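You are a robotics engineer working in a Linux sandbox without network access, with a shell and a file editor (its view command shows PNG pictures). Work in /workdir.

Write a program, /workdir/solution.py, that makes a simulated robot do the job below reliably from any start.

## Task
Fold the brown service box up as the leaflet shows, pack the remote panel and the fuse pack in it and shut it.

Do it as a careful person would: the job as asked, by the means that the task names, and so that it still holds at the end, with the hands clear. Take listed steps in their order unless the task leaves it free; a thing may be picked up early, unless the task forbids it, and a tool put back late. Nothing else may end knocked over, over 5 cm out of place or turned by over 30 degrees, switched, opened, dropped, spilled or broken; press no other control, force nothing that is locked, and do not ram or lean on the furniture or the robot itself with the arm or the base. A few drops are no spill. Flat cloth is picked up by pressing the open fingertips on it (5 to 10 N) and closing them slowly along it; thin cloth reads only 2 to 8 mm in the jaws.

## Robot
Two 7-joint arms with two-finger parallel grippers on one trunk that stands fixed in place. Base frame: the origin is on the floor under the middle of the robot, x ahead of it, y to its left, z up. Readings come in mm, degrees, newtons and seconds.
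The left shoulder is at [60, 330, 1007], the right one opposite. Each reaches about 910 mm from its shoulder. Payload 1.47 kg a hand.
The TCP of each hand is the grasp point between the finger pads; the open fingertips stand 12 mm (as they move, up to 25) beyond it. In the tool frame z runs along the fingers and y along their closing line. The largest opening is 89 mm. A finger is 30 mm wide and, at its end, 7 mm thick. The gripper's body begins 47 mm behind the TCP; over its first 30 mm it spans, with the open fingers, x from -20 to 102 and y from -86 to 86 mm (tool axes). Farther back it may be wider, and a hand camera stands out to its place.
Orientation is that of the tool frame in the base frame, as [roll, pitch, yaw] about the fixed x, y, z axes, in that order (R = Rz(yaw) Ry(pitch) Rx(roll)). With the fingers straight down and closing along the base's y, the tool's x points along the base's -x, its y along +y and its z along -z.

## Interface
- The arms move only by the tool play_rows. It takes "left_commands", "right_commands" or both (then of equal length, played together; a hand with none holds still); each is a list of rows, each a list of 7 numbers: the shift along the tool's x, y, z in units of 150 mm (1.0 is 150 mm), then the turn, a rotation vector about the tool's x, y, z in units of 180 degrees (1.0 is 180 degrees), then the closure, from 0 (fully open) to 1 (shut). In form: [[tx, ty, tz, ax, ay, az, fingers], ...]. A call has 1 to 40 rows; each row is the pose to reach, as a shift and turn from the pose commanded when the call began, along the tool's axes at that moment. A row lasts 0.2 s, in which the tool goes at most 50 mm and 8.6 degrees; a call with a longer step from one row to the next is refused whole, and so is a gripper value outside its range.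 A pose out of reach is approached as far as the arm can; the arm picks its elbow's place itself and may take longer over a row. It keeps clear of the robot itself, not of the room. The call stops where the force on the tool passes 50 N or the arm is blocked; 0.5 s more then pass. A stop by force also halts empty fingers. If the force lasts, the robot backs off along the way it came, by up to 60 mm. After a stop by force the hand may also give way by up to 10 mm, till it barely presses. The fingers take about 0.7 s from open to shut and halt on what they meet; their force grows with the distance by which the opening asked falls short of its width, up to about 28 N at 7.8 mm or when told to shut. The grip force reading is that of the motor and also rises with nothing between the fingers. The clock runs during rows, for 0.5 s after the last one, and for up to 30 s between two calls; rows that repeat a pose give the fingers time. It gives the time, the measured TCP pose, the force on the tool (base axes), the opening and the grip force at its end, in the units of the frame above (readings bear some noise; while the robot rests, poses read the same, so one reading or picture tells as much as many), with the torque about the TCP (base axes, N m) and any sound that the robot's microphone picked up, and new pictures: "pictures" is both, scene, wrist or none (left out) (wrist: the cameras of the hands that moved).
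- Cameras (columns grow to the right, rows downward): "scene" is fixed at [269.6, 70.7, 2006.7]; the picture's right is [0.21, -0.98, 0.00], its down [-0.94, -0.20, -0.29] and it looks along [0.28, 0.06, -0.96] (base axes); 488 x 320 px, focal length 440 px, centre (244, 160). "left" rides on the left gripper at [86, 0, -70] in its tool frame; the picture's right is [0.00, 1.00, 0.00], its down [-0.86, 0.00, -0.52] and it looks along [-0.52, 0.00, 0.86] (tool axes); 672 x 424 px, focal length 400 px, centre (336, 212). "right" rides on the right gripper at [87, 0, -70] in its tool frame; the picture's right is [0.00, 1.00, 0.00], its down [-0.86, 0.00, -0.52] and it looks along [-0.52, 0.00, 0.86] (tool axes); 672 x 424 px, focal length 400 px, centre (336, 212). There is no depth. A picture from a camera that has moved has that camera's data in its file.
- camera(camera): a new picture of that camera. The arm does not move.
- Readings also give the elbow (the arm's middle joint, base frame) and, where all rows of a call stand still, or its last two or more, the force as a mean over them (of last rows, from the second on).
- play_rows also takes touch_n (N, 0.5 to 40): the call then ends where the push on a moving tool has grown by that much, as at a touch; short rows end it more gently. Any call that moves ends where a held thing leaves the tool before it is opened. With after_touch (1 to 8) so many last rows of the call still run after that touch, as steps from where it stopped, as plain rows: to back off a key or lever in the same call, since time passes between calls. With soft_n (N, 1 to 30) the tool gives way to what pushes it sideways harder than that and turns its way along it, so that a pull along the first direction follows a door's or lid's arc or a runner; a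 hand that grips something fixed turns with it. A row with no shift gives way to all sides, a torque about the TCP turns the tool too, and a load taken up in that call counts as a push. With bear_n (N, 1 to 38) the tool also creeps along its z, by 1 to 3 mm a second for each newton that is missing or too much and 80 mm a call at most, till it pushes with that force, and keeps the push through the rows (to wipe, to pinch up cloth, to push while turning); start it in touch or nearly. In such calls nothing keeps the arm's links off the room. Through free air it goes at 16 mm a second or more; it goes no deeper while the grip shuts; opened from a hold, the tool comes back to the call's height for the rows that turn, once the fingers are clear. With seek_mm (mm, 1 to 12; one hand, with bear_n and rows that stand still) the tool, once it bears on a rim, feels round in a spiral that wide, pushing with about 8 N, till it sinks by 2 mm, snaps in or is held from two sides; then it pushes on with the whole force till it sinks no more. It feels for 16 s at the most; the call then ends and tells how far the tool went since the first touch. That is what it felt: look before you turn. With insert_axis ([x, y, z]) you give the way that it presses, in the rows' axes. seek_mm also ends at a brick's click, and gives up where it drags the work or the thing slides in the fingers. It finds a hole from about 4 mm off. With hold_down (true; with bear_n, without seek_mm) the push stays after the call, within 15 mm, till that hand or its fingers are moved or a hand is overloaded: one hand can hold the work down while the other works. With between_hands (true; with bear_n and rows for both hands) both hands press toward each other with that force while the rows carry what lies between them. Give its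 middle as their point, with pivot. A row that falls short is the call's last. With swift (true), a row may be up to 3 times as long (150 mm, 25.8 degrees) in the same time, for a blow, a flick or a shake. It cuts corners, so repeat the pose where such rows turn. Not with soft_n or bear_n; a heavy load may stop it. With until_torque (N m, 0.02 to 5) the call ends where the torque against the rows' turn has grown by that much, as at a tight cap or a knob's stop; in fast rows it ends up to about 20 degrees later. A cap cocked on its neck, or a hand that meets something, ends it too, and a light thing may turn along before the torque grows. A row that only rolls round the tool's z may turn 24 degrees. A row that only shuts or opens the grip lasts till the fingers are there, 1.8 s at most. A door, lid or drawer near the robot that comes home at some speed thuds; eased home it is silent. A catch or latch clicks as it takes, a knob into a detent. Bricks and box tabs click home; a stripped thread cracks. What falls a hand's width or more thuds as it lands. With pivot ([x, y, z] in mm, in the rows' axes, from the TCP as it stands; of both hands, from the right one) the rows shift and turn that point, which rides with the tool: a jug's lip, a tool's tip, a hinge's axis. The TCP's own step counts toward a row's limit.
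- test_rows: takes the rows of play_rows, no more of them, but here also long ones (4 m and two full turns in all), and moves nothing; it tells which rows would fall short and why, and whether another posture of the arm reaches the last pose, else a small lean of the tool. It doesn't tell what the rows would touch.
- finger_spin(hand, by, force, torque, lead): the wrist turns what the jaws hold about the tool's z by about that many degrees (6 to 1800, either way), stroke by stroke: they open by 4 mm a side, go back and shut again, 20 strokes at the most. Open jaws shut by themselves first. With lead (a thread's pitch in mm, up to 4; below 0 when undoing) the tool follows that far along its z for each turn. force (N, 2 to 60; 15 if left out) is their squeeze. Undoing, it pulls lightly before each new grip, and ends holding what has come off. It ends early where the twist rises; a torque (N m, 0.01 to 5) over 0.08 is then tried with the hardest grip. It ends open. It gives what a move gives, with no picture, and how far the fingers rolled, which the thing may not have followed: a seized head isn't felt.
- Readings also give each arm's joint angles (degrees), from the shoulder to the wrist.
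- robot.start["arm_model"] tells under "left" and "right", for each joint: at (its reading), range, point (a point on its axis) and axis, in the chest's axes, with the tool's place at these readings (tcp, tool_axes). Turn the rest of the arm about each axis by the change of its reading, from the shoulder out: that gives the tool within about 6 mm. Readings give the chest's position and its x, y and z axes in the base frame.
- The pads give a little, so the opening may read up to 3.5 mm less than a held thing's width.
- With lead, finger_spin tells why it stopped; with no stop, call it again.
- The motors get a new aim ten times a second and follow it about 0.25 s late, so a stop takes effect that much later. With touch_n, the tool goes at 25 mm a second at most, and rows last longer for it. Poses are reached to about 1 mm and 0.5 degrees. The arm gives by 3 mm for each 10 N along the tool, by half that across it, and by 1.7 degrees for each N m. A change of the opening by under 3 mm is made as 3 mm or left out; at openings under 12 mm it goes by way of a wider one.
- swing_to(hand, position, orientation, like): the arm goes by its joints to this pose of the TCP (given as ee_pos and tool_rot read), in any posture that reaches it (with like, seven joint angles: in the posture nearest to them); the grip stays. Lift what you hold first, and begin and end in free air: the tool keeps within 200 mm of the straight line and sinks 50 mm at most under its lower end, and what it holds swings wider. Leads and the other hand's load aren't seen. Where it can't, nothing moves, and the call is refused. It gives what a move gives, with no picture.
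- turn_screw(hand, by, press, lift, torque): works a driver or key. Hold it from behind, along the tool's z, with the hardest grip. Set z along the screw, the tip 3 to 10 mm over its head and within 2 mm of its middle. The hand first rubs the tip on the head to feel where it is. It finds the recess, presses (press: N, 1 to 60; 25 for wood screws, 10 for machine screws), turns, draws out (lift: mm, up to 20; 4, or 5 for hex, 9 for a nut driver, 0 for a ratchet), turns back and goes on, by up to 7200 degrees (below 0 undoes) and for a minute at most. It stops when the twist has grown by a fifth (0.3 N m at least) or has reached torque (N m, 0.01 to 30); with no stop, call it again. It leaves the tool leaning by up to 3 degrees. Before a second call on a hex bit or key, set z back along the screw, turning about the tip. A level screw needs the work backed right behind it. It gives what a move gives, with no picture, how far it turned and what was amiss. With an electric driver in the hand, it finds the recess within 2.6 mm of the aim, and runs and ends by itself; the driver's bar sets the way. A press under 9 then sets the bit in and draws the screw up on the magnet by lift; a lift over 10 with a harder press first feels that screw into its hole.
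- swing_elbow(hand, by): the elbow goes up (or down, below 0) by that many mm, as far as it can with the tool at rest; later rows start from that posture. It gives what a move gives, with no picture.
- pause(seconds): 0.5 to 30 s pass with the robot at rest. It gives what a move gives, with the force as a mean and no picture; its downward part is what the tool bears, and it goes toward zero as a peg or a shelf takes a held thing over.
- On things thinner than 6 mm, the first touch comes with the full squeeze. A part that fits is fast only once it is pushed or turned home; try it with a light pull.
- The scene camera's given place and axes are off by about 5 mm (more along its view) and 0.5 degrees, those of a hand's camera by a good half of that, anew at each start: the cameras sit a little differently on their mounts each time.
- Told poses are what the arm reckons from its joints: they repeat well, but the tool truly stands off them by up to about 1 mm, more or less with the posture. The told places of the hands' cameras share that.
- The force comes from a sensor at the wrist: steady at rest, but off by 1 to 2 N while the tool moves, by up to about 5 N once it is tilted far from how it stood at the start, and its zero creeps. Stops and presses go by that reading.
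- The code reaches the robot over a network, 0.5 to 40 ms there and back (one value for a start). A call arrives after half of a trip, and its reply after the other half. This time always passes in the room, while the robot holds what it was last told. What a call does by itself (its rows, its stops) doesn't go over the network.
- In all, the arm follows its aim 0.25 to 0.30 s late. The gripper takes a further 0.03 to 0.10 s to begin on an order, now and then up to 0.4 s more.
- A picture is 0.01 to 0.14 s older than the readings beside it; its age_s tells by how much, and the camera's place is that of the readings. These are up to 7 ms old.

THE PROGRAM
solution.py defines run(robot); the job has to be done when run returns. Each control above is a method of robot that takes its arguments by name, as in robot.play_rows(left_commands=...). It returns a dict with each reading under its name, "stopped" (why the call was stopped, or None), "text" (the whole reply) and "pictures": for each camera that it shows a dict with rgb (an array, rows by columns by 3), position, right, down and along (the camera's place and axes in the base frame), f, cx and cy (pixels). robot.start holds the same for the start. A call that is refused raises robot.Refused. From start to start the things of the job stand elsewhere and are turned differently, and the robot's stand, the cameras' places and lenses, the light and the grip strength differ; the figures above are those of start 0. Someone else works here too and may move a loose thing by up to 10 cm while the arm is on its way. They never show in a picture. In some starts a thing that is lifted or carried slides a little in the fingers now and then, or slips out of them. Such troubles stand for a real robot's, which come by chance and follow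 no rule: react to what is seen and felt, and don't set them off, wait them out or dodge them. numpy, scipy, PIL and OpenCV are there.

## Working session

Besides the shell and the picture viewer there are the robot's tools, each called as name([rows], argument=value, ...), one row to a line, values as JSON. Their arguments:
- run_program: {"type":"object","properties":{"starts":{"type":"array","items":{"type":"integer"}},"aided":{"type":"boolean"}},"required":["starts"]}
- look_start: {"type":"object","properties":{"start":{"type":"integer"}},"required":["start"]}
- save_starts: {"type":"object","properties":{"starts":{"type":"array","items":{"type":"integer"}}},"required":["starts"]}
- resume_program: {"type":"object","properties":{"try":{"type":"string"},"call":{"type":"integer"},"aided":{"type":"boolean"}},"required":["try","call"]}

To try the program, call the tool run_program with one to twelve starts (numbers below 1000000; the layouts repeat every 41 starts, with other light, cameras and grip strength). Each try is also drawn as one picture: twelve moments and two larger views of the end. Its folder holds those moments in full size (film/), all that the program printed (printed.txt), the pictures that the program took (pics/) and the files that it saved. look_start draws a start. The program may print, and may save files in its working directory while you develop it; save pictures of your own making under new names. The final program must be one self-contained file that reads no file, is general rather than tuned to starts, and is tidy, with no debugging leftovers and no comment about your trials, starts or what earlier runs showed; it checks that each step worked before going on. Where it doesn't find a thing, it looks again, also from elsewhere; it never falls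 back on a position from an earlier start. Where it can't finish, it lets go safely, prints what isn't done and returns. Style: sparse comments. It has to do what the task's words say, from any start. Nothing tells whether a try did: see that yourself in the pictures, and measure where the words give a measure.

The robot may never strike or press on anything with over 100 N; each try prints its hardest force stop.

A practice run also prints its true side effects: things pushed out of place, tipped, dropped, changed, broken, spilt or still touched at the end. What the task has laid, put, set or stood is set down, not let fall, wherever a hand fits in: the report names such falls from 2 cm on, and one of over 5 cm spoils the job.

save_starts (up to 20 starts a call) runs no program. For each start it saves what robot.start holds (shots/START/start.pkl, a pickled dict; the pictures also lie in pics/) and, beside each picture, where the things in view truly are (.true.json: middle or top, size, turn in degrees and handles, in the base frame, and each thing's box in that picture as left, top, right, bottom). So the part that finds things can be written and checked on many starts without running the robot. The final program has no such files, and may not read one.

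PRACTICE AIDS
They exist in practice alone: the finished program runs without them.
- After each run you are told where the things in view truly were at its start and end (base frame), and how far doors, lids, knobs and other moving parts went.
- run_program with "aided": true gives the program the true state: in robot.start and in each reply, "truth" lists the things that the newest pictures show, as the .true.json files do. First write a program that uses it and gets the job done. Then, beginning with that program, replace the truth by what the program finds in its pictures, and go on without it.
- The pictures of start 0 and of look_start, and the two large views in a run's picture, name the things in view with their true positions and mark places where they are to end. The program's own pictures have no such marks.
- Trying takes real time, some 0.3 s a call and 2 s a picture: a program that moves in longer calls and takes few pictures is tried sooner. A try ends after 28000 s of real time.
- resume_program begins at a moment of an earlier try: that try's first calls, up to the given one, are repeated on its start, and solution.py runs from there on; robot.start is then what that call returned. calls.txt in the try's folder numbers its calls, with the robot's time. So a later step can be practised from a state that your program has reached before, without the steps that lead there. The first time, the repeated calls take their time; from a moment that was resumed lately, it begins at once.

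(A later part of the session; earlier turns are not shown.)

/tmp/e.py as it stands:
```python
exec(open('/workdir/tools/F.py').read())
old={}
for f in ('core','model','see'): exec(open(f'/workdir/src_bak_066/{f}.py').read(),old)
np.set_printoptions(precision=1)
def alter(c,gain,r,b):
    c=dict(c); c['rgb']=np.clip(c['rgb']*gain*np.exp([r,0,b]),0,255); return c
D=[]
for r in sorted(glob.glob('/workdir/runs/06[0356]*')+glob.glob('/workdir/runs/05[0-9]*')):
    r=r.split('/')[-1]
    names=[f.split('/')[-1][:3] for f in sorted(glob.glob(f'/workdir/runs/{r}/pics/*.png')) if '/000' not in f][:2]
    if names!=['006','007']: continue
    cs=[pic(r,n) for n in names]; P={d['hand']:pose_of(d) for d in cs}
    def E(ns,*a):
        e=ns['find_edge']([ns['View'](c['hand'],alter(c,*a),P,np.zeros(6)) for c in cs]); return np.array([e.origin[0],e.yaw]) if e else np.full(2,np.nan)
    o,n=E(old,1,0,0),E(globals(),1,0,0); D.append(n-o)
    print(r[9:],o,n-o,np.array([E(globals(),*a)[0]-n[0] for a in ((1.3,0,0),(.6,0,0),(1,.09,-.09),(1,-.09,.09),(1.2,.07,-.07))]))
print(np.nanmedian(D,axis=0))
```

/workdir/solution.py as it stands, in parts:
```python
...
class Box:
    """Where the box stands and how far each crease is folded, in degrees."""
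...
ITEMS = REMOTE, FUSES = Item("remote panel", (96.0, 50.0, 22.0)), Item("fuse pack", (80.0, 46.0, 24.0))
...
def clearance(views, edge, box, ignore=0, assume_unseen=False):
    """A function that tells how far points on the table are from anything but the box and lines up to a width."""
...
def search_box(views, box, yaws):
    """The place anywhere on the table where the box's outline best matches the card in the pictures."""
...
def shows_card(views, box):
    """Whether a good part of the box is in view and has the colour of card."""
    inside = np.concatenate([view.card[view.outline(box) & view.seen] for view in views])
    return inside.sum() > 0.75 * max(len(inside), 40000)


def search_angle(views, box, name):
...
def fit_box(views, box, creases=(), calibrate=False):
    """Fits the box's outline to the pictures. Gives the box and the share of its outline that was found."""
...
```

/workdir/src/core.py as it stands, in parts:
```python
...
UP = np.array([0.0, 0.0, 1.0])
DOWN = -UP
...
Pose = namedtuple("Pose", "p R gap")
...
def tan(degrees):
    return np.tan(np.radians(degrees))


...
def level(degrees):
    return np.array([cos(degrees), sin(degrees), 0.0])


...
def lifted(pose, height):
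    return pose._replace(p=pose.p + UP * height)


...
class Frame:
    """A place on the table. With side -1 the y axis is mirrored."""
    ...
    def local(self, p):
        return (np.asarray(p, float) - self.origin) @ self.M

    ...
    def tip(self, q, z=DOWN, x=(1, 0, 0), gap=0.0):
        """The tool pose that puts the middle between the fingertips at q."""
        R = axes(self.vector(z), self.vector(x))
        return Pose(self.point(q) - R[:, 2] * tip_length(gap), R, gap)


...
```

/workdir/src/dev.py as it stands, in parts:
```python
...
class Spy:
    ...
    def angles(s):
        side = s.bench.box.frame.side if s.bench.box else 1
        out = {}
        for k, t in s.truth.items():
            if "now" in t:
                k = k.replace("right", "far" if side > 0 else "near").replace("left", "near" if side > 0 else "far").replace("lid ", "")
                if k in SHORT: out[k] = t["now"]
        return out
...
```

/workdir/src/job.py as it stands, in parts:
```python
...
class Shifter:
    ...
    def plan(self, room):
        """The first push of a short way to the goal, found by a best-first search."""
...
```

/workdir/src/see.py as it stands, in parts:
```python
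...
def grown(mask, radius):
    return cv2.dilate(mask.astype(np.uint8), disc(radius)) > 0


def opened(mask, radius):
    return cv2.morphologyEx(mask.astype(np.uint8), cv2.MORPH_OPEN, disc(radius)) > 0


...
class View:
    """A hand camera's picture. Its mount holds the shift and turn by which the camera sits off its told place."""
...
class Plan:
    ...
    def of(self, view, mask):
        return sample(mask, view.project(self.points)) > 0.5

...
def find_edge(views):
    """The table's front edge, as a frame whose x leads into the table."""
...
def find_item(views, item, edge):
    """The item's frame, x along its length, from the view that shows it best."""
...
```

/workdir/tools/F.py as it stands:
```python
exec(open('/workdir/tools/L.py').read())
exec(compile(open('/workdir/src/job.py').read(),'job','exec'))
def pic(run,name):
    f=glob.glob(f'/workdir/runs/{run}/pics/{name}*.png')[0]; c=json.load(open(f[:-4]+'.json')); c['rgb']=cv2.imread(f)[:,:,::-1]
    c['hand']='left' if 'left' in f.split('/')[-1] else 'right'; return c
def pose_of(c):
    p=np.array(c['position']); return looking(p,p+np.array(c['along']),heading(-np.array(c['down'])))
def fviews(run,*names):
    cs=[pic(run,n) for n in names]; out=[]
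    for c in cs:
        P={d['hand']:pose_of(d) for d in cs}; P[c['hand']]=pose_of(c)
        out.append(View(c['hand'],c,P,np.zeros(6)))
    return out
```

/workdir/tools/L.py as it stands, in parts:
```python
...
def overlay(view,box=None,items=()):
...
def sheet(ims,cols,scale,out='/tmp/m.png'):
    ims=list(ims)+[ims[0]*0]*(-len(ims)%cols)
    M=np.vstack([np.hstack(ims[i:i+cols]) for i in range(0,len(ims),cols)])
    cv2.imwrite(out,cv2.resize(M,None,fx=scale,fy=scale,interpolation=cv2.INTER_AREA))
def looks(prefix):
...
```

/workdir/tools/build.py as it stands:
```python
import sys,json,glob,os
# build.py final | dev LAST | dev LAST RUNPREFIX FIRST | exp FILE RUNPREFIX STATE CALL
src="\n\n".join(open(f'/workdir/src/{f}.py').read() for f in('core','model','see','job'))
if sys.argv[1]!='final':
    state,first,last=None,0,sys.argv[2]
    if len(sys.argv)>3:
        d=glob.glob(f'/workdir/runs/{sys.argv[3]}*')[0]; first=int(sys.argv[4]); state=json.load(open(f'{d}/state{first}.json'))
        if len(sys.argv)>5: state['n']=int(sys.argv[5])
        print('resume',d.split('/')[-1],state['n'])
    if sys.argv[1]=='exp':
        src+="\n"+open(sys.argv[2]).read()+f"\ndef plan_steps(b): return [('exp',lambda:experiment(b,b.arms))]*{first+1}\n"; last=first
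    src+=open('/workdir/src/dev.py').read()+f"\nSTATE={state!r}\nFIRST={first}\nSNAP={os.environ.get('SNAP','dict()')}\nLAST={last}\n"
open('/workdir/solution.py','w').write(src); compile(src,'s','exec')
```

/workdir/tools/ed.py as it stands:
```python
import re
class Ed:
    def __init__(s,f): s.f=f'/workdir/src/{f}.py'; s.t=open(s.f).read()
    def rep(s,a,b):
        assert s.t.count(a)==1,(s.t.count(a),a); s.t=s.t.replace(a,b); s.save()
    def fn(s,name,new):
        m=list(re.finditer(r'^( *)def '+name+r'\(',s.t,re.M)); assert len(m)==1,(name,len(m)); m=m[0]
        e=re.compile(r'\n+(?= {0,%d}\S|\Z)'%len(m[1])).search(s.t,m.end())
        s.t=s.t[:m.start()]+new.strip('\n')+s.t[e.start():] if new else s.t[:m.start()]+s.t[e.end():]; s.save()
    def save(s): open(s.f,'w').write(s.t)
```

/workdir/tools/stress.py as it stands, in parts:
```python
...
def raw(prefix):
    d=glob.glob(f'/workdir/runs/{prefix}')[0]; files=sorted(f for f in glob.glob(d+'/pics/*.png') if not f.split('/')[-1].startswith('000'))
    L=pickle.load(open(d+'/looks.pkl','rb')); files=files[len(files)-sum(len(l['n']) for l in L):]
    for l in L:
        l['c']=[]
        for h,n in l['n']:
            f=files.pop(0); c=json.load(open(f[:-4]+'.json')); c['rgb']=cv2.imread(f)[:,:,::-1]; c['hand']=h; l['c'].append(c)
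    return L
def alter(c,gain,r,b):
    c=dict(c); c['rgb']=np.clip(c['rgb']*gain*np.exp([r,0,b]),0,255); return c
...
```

View /tmp/m.png

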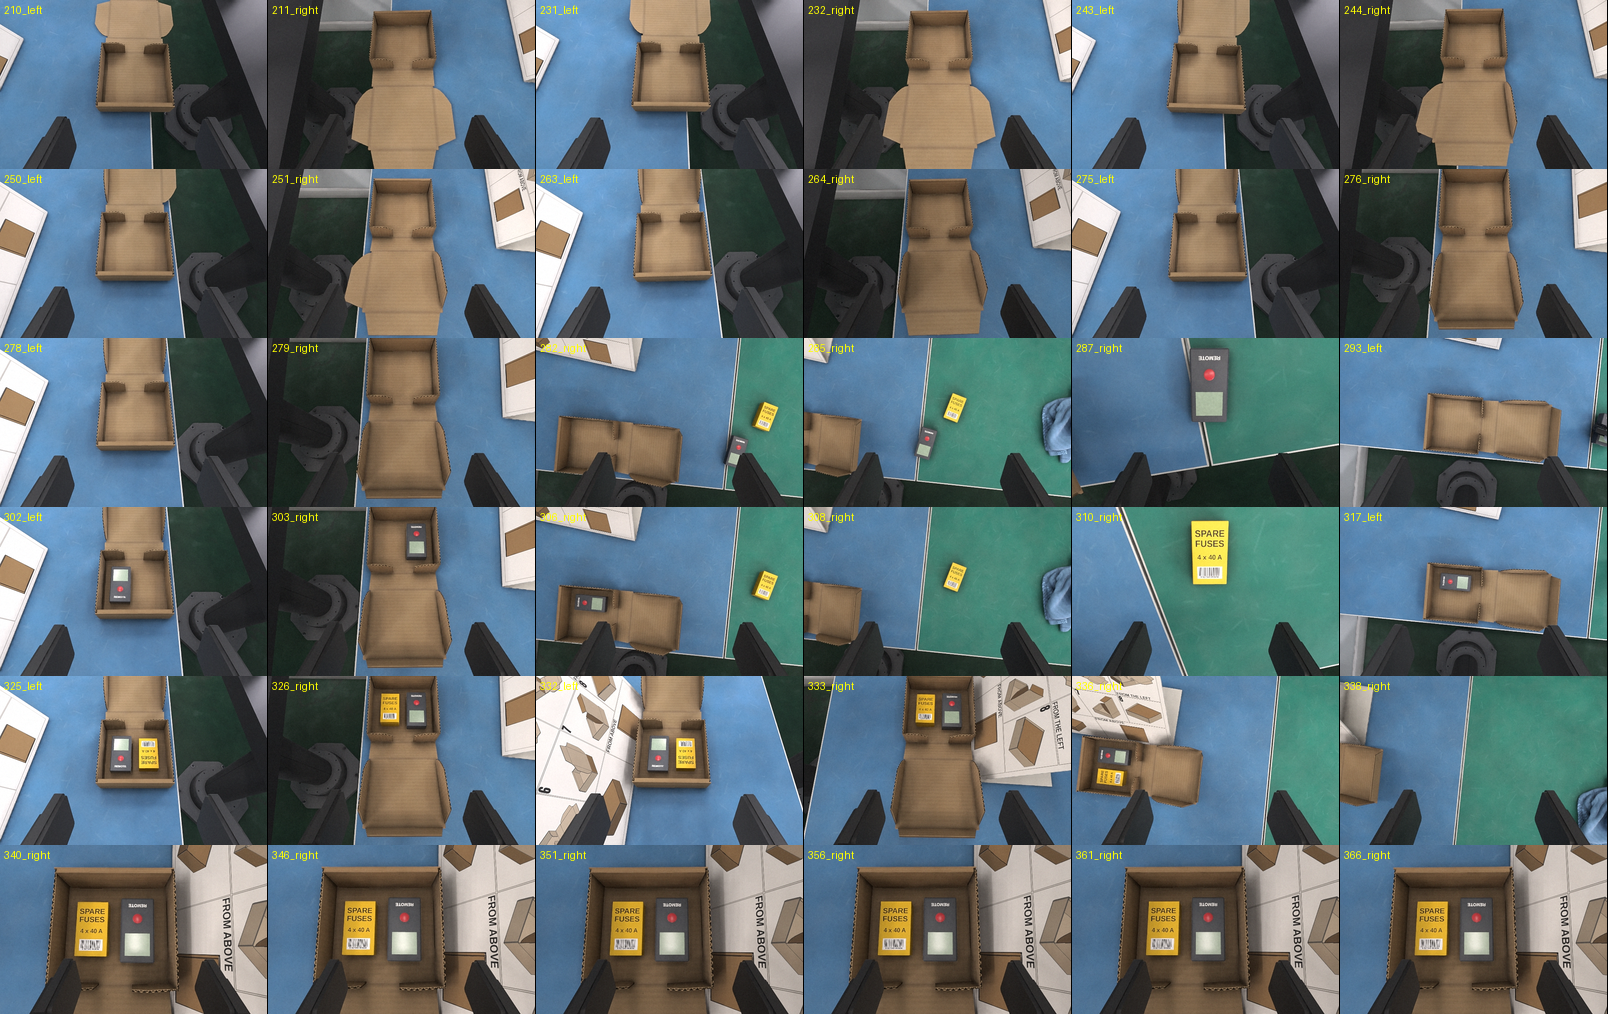

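View /workdir/runs/069_start12001/film.png

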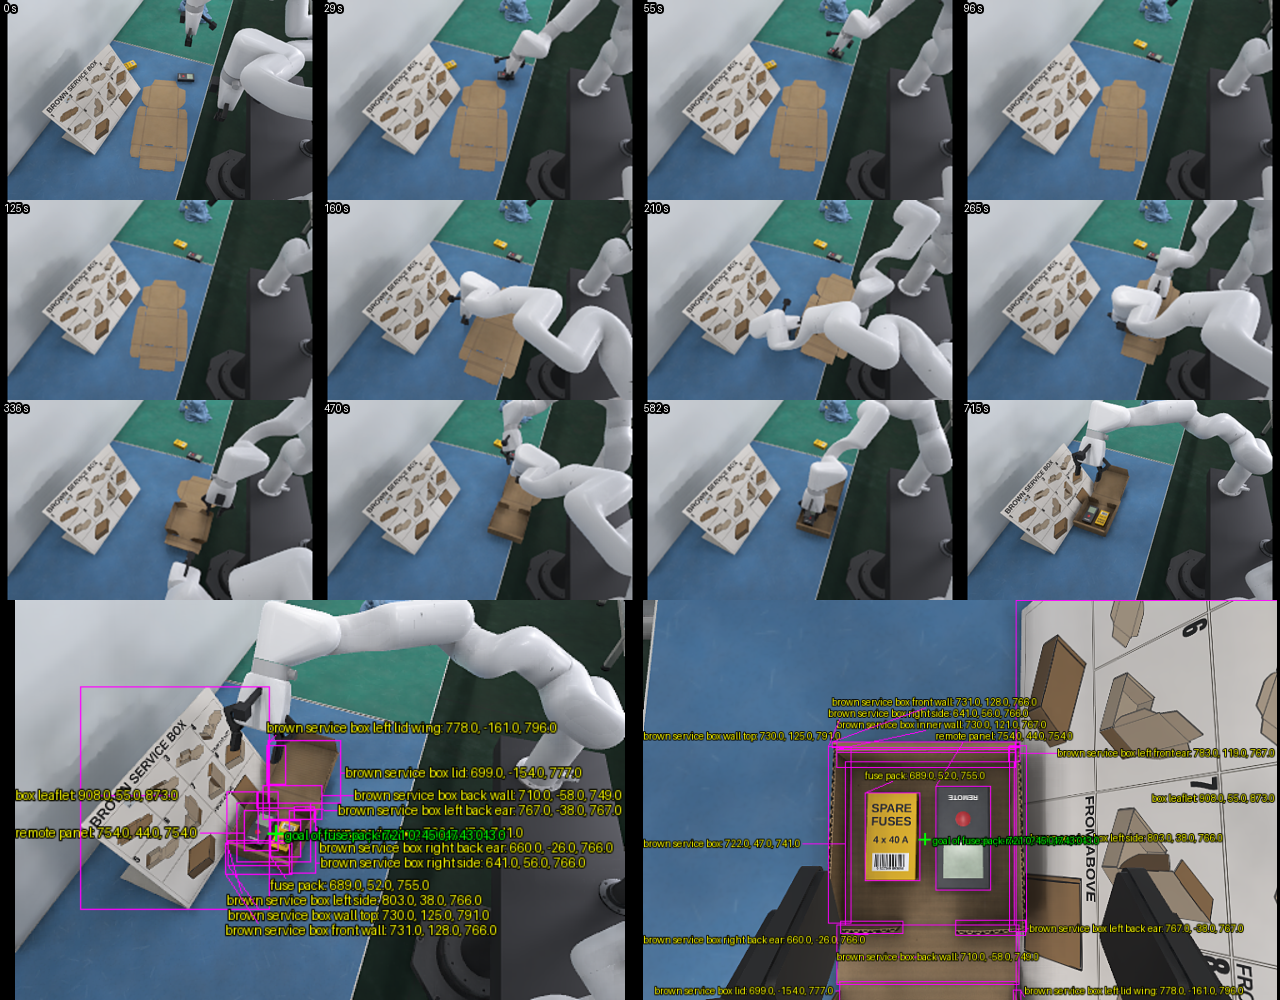

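```bash
cd /workdir && cat > /tmp/a.py <<'E'
exec(open('/workdir/tools/F.py').read())
for n in (('006','007'),('293',),('317',)):
    e=find_edge(fviews('069_start12001',*n)); print(n,e and (e.origin,e.yaw))
E
python3 /tmp/a.py
python3 - <<'E'
import sys; sys.path.insert(0,'tools')
from ed import Ed
Ed('see').rep('''def find_edge(views):
    """The table's front edge, as a frame whose x leads into the table."""''','''def find_edge(views, known=None):
    """The table's front edge, as a frame whose x leads into the table. One that is known is only refined."""''')
Ed('see').rep('''        top, floor = opened(plan.of(view, view.table & ~dark), 4), plan.of(view, dark)
''','''        top = opened(plan.of(view, view.table & ~dark), 4)
        floor = plan.of(view, dark & ~grown(opened(view.card, 2), 5))
''')
Ed('see').rep('''                points.append(plan.points[row, first, :2])
    points = np.reshape(points, (-1, 2))
''','''                points.append(plan.points[row, first])
    points = np.reshape([p[:2] for p in points if not known or abs(known.local(p)[0]) < 20], (-1, 2))
''')
Ed('job').rep("find_edge(views) or self.edge","find_edge(views, self.edge) or self.edge")
E
python3 /tmp/a.py; sed -n '/^def find_edge/,/^def clearance/p' src/see.py
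```

```text
('006', '007') (array([416.6,   0. , 740. ]), np.float64(-5.400025838169658))
('293',) (array([417.1,   0. , 740. ]), np.float64(-5.681333332735713))
('317',) (array([416.8,   0. , 740. ]), np.float64(-5.642828020352747))
('006', '007') (array([416.6,   0. , 740. ]), np.float64(-5.400025838169658))
('293',) (array([417.1,   0. , 740. ]), np.float64(-5.681333332735713))
('317',) (array([416.8,   0. , 740. ]), np.float64(-5.642828020352747))
def find_edge(views, known=None):
    """The table's front edge, as a frame whose x leads into the table. One that is known is only refined."""
    plan, points = Plan(2), []
    for view in views:
        dark = (view.rgb[..., 1] < 0.56 * BRIGHTNESS) & view.seen
        top = opened(plan.of(view, view.table & ~dark), 4)
        floor = plan.of(view, dark & ~grown(opened(view.card, 2), 5))
        for row, first in enumerate(top.argmax(axis=1)):
            if first > 12 and floor[row, first - 12:first - 5].all():
                points.append(plan.points[row, first])
    points = np.reshape([p[:2] for p in points if not known or abs(known.local(p)[0]) < 20], (-1, 2))
    best = np.zeros(len(points), bool)
    for yaw in np.arange(-25, 25, 0.25):
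        depth = points @ level(yaw)[:2]
        near = np.abs(depth - depth[::5, None]) < 4
        best = max([best, *near], key=np.sum)
    if best.sum() < 40 or np.ptp(points[best, 1]) < 200:
        return None
    slope, x = np.polyfit(points[best, 1], points[best, 0], 1)
    rim = 5.0
    return Frame((x - rim, 0), -np.degrees(np.arctan(slope)))


def clearance(views, edge, box, ignore=0, assume_unseen=False):
```

```bash
cd /workdir && cat > /tmp/a.py <<'E'
exec(open('/workdir/tools/F.py').read())
old={}
for f in ('core','model','see','job'): exec(open(f'/workdir/src_bak_067/{f}.py').read(),old)
R='069_start12001'; e=Frame((417,0),-5.6)
f=find_item(fviews(R,'310'),FUSES,e); print(f.origin,f.yaw)
ahead=level(f.yaw); ahead*=np.sign(ahead[0]); grip=lifted(Frame(f.origin,0).tip(UP*8.6,DOWN+ahead*tan(15),ahead,48),12)
c=pic(R,'317'); rng=np.random.default_rng(0)
for k in range(8):
    m=rng.normal(size=6)*[2,2,2,.3,.3,.3]*(k>0); P={'left':pose_of(c),'right':grip}
    a=old['find_edge']([old['View']('left',c,P,m)]); v=View('left',c,P,m); b=find_edge([v]); d=find_edge([v],e)
    print([x and (round(x.origin[0]),round(x.yaw,1)) for x in (a,b,d)])
dark=(v.rgb[...,1]<84)&v.seen
sheet([overlay(v),(np.dstack([v.table&~dark,v.card,dark])*255).astype('u1')],2,1)
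E
python3 /tmp/a.py
```

```text
[ 612.9 -551.4  740. ] 158.94639647601804
[(417, np.float64(-5.6)), (417, np.float64(-5.6)), (417, np.float64(-5.6))]
[(411, np.float64(-5.6)), (411, np.float64(-5.6)), (411, np.float64(-5.6))]
[(414, np.float64(-5.5)), (414, np.float64(-5.5)), (414, np.float64(-5.5))]
[(419, np.float64(-5.7)), (419, np.float64(-5.7)), (419, np.float64(-5.7))]
[(413, np.float64(-5.6)), (413, np.float64(-5.6)), (413, np.float64(-5.6))]
[(418, np.float64(-5.7)), (418, np.float64(-5.7)), (418, np.float64(-5.7))]
[(421, np.float64(-5.9)), (421, np.float64(-5.9)), (421, np.float64(-5.9))]
[(416, np.float64(-6.3)), (416, np.float64(-6.3)), (416, np.float64(-6.3))]
```

View /tmp/m.png

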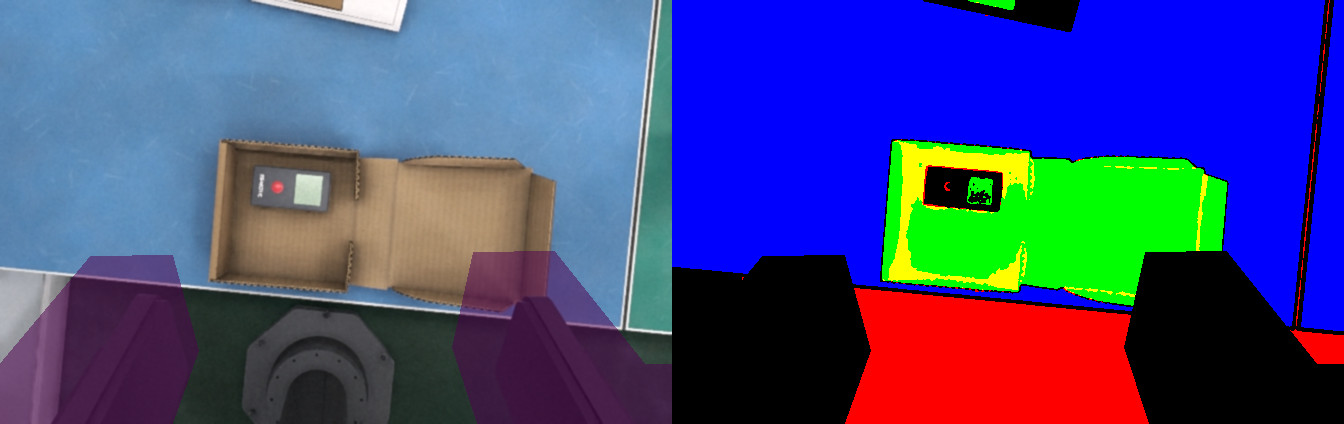

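```bash
cd /workdir && mv src src_new && cp -r src_bak_067 src && python3 tools/build.py dev 99 && rm -r src && mv src_new src && cat tools/lg tools/sum
```

```text
#!/bin/bash
# lg RUN [from step [to step]]: short log
d=$(ls -d /workdir/runs/$1* | head -1)
awk -v a=${2:-0} -v b=${3:-99} '/^== /{s=$2} s>=a&&s<=b' $d/log.txt | sed -E 's/ q\([^)]*\)//g; s/stops so far: [0-9]+, the hardest at [0-9]+ N( \| )?//; s/stopped in row ([0-9]+) \((left|right) hand\): the force on the tool changed.*/TOUCH@\1/' | grep -vE "^[0-9]+ (views|straighten|rest|let_go|hold_at|shove|survey)( [lr]\([^)]*\) g[0-9]+( F\([^)]*\))?)+ *$" | sed -E "s/ (Ffe|Nfe|Fbe|Nbe)=[0-9]+\/[0-9]+//g" | cut -c1-170
#!/usr/bin/env python3
# sum RUN: one line per try: steps that needed repeats, stops, failures
import sys,glob,re
for d in sorted(glob.glob(f'/workdir/runs/{sys.argv[1]}*')):
    L=open(d+'/log.txt').read().split('\n'); out=[]; st={}
    for l in L:
        m=re.match(r'== (\d+)',l)
        if m: cur=st[int(m[1])]=[]
        else: cur.append(l)
    for k,ls in st.items():
        looks=[l for l in ls if 'LOOK' in l]; f=[]
        if k==3: f.append(f'{len(looks)-1}push')
        elif k in(1,15): f.append(f"{sum('carry' in l and 'TOUCH' in l or 'carry' in l and 'changed by' in l for l in ls)}set/{sum(' pick ' in l for l in ls)/3:.1f}pick")
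        elif len(looks)>1: f.append(f'{len(looks)}looks')
        if any(' drag ' in l for l in ls): f.append('drag')
        if k==10: f.append(f"{sum('lock_tabs' in l for l in ls)-3}nip")
        for w in('passed its limit','out of reach','blocked','left the tool','thud','short'):
            if any(w in l for l in ls): f.append(w.upper())
        q=[float(re.search(r'q=([\d.]+)',l)[1]) for l in looks]
        if q and min(q)<.85 and k!=15: f.append(f'q{min(q)}')
        F=[max(abs(int(x)) for x in m.split()) for l in ls for m in re.findall(r'F\(([^)]*)\)',l)]
        if F and max(F)>27: f.append(f'F{max(F)}')
        if f: out.append(f"{k}:{','.join(f)}")
    last=[l for l in L if 'LOOK' in l][-1:] or ['']
    print(d.split('/')[-1],' '.join(out),'| END' if 'END' in '\n'.join(L) else f'| FAIL@{k} '+[l for l in L if l][-1][-90:],' '.join(re.findall(r'(?:bw|lid|flap|Fw|Nw)=\S+',last[0])))
```

run_program(starts=[12001], aided=true)

```text
start 12001: the program ran to its end; ended at 715 s after 312 calls; force stops 0; side effects: none; picture: runs/070_start12001/film.png
truly, at the start (base frame, mm): brown service box middle [587.0, 89.0, 741.0], turned -171.0 degrees; remote panel middle [529.0, -275.0, 751.0], turned 102.0 degrees; brown service box inside top [588.0, 88.0, 743.0], turned -171.0 degrees; fuse pack middle [875.0, -278.0, 752.0], turned -43.0 degrees; brown service box lid flap middle [637.0, -210.0, 741.0], turned to 0.0 degrees (shut 90.0, open 0.0); brown service box right lid wing middle [527.0, -134.0, 741.0], turned to 0.0 degrees (shut 90.0, open 0.0); brown service box lid middle [621.0, -115.0, 741.0], turned to 0.0 degrees (shut 90.0, open 0.0); brown service box right side middle [483.0, 72.0, 741.0], turned to -0.0 degrees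 (shut 90.0, open 0.0); brown service box right front ear middle [465.0, 178.0, 741.0], turned to -0.0 degrees (shut 90.0, open 0.0); brown service box right back ear middle [500.0, -32.0, 741.0], turned to 0.0 degrees (shut 90.0, open 0.0); brown service box left lid wing middle [717.0, -103.0, 741.0], turned to 0.0 degrees (shut 90.0, open 0.0); brown service box front wall middle [570.0, 194.0, 741.0], turned to -0.0 degrees (shut 90.0, open 0.0); brown service box wall top middle [565.0, 222.0, 741.0], turned to -0.0 degrees (shut 90.0, open 0.0); brown service box back wall middle [605.0, -16.0, 741.0], turned to -0.0 degrees (shut 90.0, open 0.0); brown service box inner wall middle [561.0, 249.0, 741.0], turned to 0.0 degrees (shut 90.0, open 0.0); brown service box left back ear middle [709.0, 2.0, 741.0], turned to 0.0 degrees (shut 90.0, open 0.0)
truly, at the end (base frame, mm): brown service box middle [721.0, 48.0, 741.0], turned 174.0 degrees; remote panel middle [754.0, 46.0, 754.0], turned 173.0 degrees; brown service box inside top [721.0, 46.0, 743.0], turned 174.0 degrees; fuse pack middle [689.0, 54.0, 755.0], turned -6.0 degrees; brown service box left side middle [803.0, 39.0, 766.0], turned to 88.6 degrees (shut 90.0, open 0.0); brown service box wall top middle [730.0, 126.0, 791.0], turned to 81.1 degrees (shut 90.0, open 0.0); brown service box left back ear middle [767.0, -36.0, 767.0], turned to 89.6 degrees (shut 90.0, open 0.0); brown service box left front ear middle [783.0, 120.0, 767.0], turned to 89.9 degrees (shut 90.0, open 0.0); brown service box inner wall middle [730.0, 122.0, 767.0], turned to 98.0 degrees (shut 90.0, open 0.0); brown service box front wall middle [731.0, 129.0, 766.0], turned to 89.5 degrees (shut 90.0, open 0.0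); brown service box right back ear middle [659.0, -25.0, 766.0], turned to 87.7 degrees (shut 90.0, open 0.0); brown service box right side middle [641.0, 57.0, 766.0], turned to 90.7 degrees (shut 90.0, open 0.0); brown service box back wall middle [710.0, -56.0, 749.0], turned to 18.0 degrees (shut 90.0, open 0.0); box leaflet middle [907.0, 55.0, 873.0], turned -99.0 degrees; brown service box left lid wing middle [777.0, -159.0, 798.0], turned to 86.9 degrees (shut 90.0, open 0.0); brown service box lid middle [699.0, -152.0, 779.0], turned to -1.1 degrees (shut 90.0, open 0.0)
truly, parts that move: brown service box lid flap turns from 90 (shut) to 0 (open) degrees: 0 at the start, 0 to 124.7 on the way, 64.1 at the end; brown service box right lid wing turns from 90 (shut) to 0 (open) degrees: 0 at the start, 0 to 164.8 on the way, 85.2 at the end; brown service box lid turns from 90 (shut) to 0 (open) degrees: 0 at the start, -2.8 to 3.6 on the way, -1.1 at the end; brown service box right side turns from 90 (shut) to 0 (open) degrees: -0 at the start, -5.2 to 137 on the way, 90.7 at the end; brown service box right front ear turns from 90 (shut) to 0 (open) degrees: -0 at the start, -4.3 to 160.8 on the way, 89.6 at the end; brown service box right back ear turns from 90 (shut) to 0 (open) degrees: 0 at the start, -4.3 to 161 on the way, 87.7 at the end; brown service box left lid wing turns from 90 (shut) to 0 (open) degrees: 0 at the start, 0 to 167.8 on the way, 86.9 at the end; brown service box front wall turns from 90 (shut) to 0 (open) degrees: -0 at the start, -0 to 90.5 on the way, 89.5 at the end
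FAILED pack the remote panel and the fuse pack the remote panel could not be picked up
```

```bash
cd /workdir && tools/lg 070 15 | cut -c1-130 | head -48; python3 - <<'E'
import pickle,numpy as np
for l in pickle.load(open('/workdir/runs/070_start12001/looks.pkl','rb'))[-22:]:
    s=l['state']; print(l['n'][0],round(s['edge'][0][0]),round(s['edge'][1],1),np.round(s['box'][0][0][:2]),end=' | ')
E
```

```text
== 15 pack the remote panel and the fuse pack (call 224)
  LOOK 226 True q=0.91 at 524.7 15.7 -4.8 err 0.7 0.7 0.2  bw=15/17 lid=4/-0 flap=56/64 Fw=84/87 Nw=81/85
235 pick r(19 474 35) g72 
236 pick r(19 475 9) g72 
237 pick r(20 474 16) g50 G27 
  LOOK 240 True q=0.98 at 524.9 16.5 -4.9 err 0.9 1.5 0.1 edge 418/-5.7 
242 carry r(33 -1 73) g50 G27 
243 lower r(33 -1 14) g50 G28 TOUCH@3
244 carry r(33 0 146) g59 
  LOOK 248 True q=0.90 at 524.9 15.7 -4.8 err 0.9 0.7 0.2  bw=15/17 lid=3/-0 flap=56/64 Fw=84/87 Nw=82/85
257 pick r(141 537 36) g68 
258 pick r(140 536 9) g68 
259 pick r(141 536 17) g45 G26 
  LOOK 262 True q=0.98 at 525.1 16.5 -4.9 err 1.1 1.5 0.1 edge 418/-5.7 
264 carry r(-34 -2 74) g45 G27 
265 lower r(-34 -2 9) g45 G26 TOUCH@7
266 carry r(-35 -1 142) g55 
  LOOK 269 True q=0.89 at 524.6 15.5 -4.8 err 0.6 0.5 0.2  bw=15/17 lid=3/-0 flap=57/64 Fw=84/87 Nw=82/85
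271 take l(-82 7 75) g44 
272 take l(-83 6 33) g3 G25 
273 drag l(111 -46 33) g3 F(-3 0 0) G25 bw=19 
274 release l(111 -46 154) g36 
  LOOK 276 True q=0.82 at 721.5 48.3 -6.5 err 1.5 0.3 -0.5  bw=19/19 lid=1/-1 flap=57/64 Fw=85/87 Nw=83/85
285 pick r(37 -1 47) g73 F(-2 -1 10) 
286 pick r(40 -1 45) g71 F(-2 -1 2) TOUCH@1
287 pick r(33 -3 103) g71 
290 pick r(37 -3 46) g73 F(-1 -1 8) 
291 pick r(39 -4 46) g73 F(-2 -1 2) TOUCH@1
292 pick r(34 -2 102) g72 
295 pick r(36 -2 46) g73 F(-2 -1 9) 
296 pick r(40 -3 46) g73 F(-2 -0 3) TOUCH@1
297 pick r(34 -2 102) g73 
300 pick r(37 -2 47) g73 F(-2 -1 9) 
301 pick r(40 -3 46) g73 F(-2 -1 2) TOUCH@1
302 pick r(34 -3 102) g72 
305 pick r(37 -3 46) g73 F(-2 -2 9) 
306 pick r(40 -4 46) g72 F(-2 -0 3) TOUCH@1
307 pick r(34 -2 103) g72 
310 pick r(37 -3 47) g72 F(-2 -2 8) 
311 pick r(40 -3 46) g71 F(-2 -0 2) TOUCH@1
312 pick r(34 -3 103) g71 
):
  File "solution.py", line 1623, in run
    step()
    ~~~~^^
  File "solution.py", line 1482, in pack
    self.put_aside(item, views)
    ~~~~~~~~~~~~~~^^^^^^^^^^^^^
('left', 212) 418 -5.7 [526.  16.] | ('left', 223) 418 -5.7 [525.  15.] | ('left', 226) 418 -5.7 [525.  16.] | ('right', 230) 418 -5.7 [525.  16.] | ('right', 232) 418 -5.7 [525.  16.] | ('right', 234) 418 -5.7 [525.  16.] | ('left', 240) 418 -5.7 [525.  16.] | ('left', 248) 418 -5.7 [525.  16.] | ('right', 252) 418 -5.7 [525.  16.] | ('right', 254) 418 -5.7 [525.  16.] | ('right', 256) 418 -5.7 [525.  16.] | ('left', 262) 418 -5.7 [525.  16.] | ('left', 269) 611 -5.6 [525.  16.] | ('left', 276) 611 -5.6 [722.  49.] | ('right', 280) 611 -5.6 [721.  48.] | ('right', 282) 611 -5.6 [721.  48.] | ('right', 284) 611 -5.6 [721.  48.] | ('right', 289) 611 -5.6 [721.  48.] | ('right', 294) 611 -5.6 [721.  48.] | ('right', 299) 611 -5.6 [721.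  48.] | ('right', 304) 611 -5.6 [721.  48.] | ('right', 309) 611 -5.6 [721.  48.] | 
```

```bash
cd /workdir && cat > /tmp/h.py <<'E'
import sys; runs=sys.argv[1:]; sys.argv=sys.argv[:1]
exec(open('/workdir/tools/stress.py').read())
np.set_printoptions(precision=1)
ALT=((1,0,0),(1.25,.05,-.05),(.7,-.07,.07))
for run in runs:
    run=run.split('/')[-1]; L=raw(run); S=[]; E=[]; none=[0,0]; n=0
    mk=lambda l,a:[View(c['hand'],alter(c,*a),{k:Pose(*v) for k,v in l['hands'].items()},np.array(l['state']['mounts'][c['hand']])) for c in l['c']]
    ref=find_edge(mk(L[0],ALT[0]))
    if not ref: print(run,'NO SURVEY EDGE'); continue
    S=[(e.origin[0]-ref.origin[0]) if e else np.nan for e in [find_edge(mk(L[0],a)) for a in ALT[1:]]]
    for l in L[1:]:
        if len(l['c'])==1 and l['c'][0]['hand']=='left' and l['c'][0]['along'][2]<-.999:
            p=Frame(*l['state']['box'][0]).origin
            for a in ALT:
                v=mk(l,a); b=find_edge(v),find_edge(v,ref); n+=1
                E.append([abs(e.local(p)[0]-ref.local(p)[0]) if e else 0 for e in b]); none=np.add(none,[not e for e in b])
    print(run[9:],np.array(S),np.max(E,axis=0),none,n,end=' | ',flush=True)
E
(time python3 /tmp/h.py runs/070* runs/063* > /tmp/s1.txt 2>&1 &  python3 /tmp/h.py runs/065* runs/060* > /tmp/s2.txt 2>&1; wait); cat /tmp/s1.txt /tmp/s2.txt; sed -i "s#runs/05\[0-9\]\*#runs/069*#" /tmp/e.py;  python3 /tmp/e.py | tail -24 | awk '{printf "%s | ", $0}'
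```

```text
12001 [ 0.5 -0.9] [3.2 3.2] [9 9] 21 | 100 [ 0.5 -3.2] [4.8 4.8] [0 0] 21 | 102 [ 0.6 -1.1] [2.2 2.2] [0 0] 30 | 105 [ 0.7 -1.9] [3.8 3.8] [0 0] 21 | 83 [ 0.6 -1. ] [1.8 1.8] [0 0] 21 | 84 [ 0.6 -0.8] [3.8 3.8] [6 6] 24 | 86 [ 0.7 -0.2] [4.9 4.9] [3 3] 21 | 87 [ 0.3 -1.7] [2.5 2.5] [3 3] 21 | 89 [ 0.2 -2.5] [3.8 3.8] [6 6] 18 | 92 [ 0.5 -1.1] [1.7 1.7] [12 12] 21 | 94 [ 0.6 -0.8] [4.3 4.3] [6 6] 21 | 97 [ 0.5 -1.5] [2.6 2.6] [9 9] 18 | 99 [ 0.4 -0.7] [2.2 2.2] [13 13] 24 | 104 [ 0.9 -1. ] [1.3 1.3] [5 5] 18 | 106 [ 0.5 -0.9] [3.3 3.3] [9 9] 21 | 108 [ 0.6 -1.2] [1.8 1.8] [6 6] 18 | 109 [ 0.5 -0.9] [2.7 2.7] [6 6] 18 | 110 [ 0.5 -0.9] [1.9 1.9] [3 3] 21 | 113 [ 0.4 -1. ] [1.8 1.8] [0 0] 18 | 114 [ 0.6 -0.8] [3.3 3.3] [9 9] 18 | 119 [ 0.3 -1.1] [1.9 1.9] [6 6] 15 | 120 [ 0.5 -0.9] [3.6 3.6] [9 9] 18 | 98 [ 0.4 -0.7] [1.8 1.8] [3 3] 18 | 41 [ 0.4 -0.7] [5.6 5.6] [0 0] 21 | 47 [ 0.3 -1.1] [3.2 3.2] [3 3] 27 | 60 [ 0.4 -0.8] [2. 2.] [6 6] 18 | 62 [ 0.4 -1.1] [1.1 1.1] [6 6] 21 | 75 [ 0.6 -1. ] [1.5 1.5] [3 3] 18 | 76 [ 0.4 -1. ] [4.4 4.4] [3 3] 18 | 77 [ 0.6 -0.8] [2.1 2.1] [9 9] 18 | 95 [ 0.6 -0.9] [4.2 4.2] [3 3] 18 | 2345 [340.8  -5.8] [-0.5 -0. ] [ 0.1  0.   1.  -1.   0.8] | 235 [364.3   2.2] [-0.4  0.1] [ 0.   0.   0.9 -2.4  0.7] | 238 [400.2   1.2] [ 0.9 -0.1] [-0.   0.   1.5 -1.5  1.2] | 242 [391.5  -1.2] [-0.1  0.2] [ 0.3  0.   1.  -3.1  0.9] | 31337 [433.8   5.5] [-0.  0.] [ 0.   0.   0.7 -1.   0.6] | 4711 [394.4  -1.3] [ 0.2 -0.1] [ 0.   0.   1.  -1.   0.5] | 50505 [360.3  -4. ] [110.6   8.5] [-0.   0.   2.7 -1.1  2.3] | 6061 [469.2   4.7] [-0.2  0. ] [ 0.1  0.   0.7 -1.2  0.5] | 777 [360.7   4. ] [-0.5  0.1] [ 0.   0.   1.1 -1.6  0.9] | 8192 [403.5   1.9] [-0.3  0. ] [ 0.   0.   1.2 -1.1  0.7] | 99999 [463.9  -2.2] [-0.2  0. ] [ 0.2  0.   0.9 -2.5  0.8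] | 12001 [417.4  -5.4] [-0.8  0. ] [ 0.   0.   1.  -1.1  0.7] | 1203 [nan nan] [nan nan] [ 0.   0.   1.8 -1.1  1.4] | 123457 [490.2   2.7] [-0.4  0. ] [ 0.1  0.   1.  -1.7  0.7] | 23456 [449.6  -2. ] [-0.2  0. ] [ 0.1  0.   1.  -1.1  0.7] | 34567 [450.8  -1.8] [1.5 0.1] [-0.   0.   1.1 -1.4  0.9] | 45678 [451.5  -2. ] [-0.3  0.2] [ 0.1  0.   0.9 -0.4  0.5] | 50505 [360.4  -4. ] [110.6   8.5] [ 0.   0.   3.3 -1.1  2.7] | 56790 [349.2   0.1] [-0.6 -0.1] [ 0.   0.   0.6 -0.7  0.4] | 67890 [491.3   1.1] [-0.5  0.1] [ 0.2  0.   0.9 -0.7  0.6] | 78901 [323.8   5.3] [-0.  0.] [ 0.   0.   0.7 -1.5  0.5] | 89012 [366.4   4.3] [-0.3  0.1] [ 0.   0.   1.1 -1.4  0.8] | 90123 [346.2  -0.4] [-0.3  0. ] [ 0.   0.   0.6 -1.8  0.6] | [-0.3  0. ] | 
real	0m42.421s
user	0m40.671s
sys	0m1.078s
```

```bash
cd /workdir && cat > /tmp/z.py <<'E'
exec(open('/workdir/tools/F.py').read())
import warnings; warnings.simplefilter('error')
c=pic('069_start12001','317'); box=Box(Frame((525,16),-5,-1),{'lid':30,'far side':60}); e=Frame((417,0),-5)
rng=np.random.default_rng(0)
for name,rgb in (('black',np.zeros((424,672,3))),('white',np.full((424,672,3),255)),('table',np.full((424,672,3),(90,135,170))),('card',np.full((424,672,3),(160,137,105))),('noise',rng.integers(0,255,(424,672,3)))):
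    t=time.time(); d=dict(c,rgb=rgb.astype('u1')); v=[View('left',d,{'left':pose_of(c)},np.zeros(6))]
    far=Box(Frame((3000,3000),0))
    print(name,find_edge(v),find_edge(v,e),fit_box(v,box,['lid'])[1],fit_box(v,far,calibrate=True)[1],shows_card(v,search_box(v,box,[0,5])),search_angle(v,box,'lid').angles['lid'],[find_item(v,i,e) for i in ITEMS],clearance(v,e,box,16)(np.array([500,0,740.])),round(time.time()-t,1))
E
python3 /tmp/z.py; python3 tools/build.py final && awk 'length > 120 {print FILENAME": "FNR": "length}' solution.py; cp -r src src_bak_071; python3 -c "
import random; random.seed(5)
print([random.randrange(10,24000)*41+l for l in (0,2,3,7,9,10,11,12,15,18,19)])"
```

```text
black None None 0.0 0.0 False 93.0 [None, None] [143.6] 0.3
white None None 0.0 0.0 False 93.0 [None, None] [143.6] 0.2
table None None 0.0 0.0 False 93.0 [None, None] [306.] 0.3
card None None 0.0 0.0 True 38.294117647058826 [None, None] [143.6] 0.2
noise None None 0.03636363636363636 0.0 False 93.0 [None, None] [159.5] 7.6
[837261, 343582, 482081, 928001, 876384, 712508, 39371, 625959, 334985, 872293, 70088]Exception ignored in: <_io.FileIO name='/workdir/runs/069_start12001/pics/317_left.json' mode='rb' closefd=True>
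Traceback (most recent call last):
  File "<string>", line 4, in pic
ResourceWarning: unclosed file <_io.TextIOWrapper name='/workdir/runs/069_start12001/pics/317_left.json' mode='r' encoding='UTF-8'>
```

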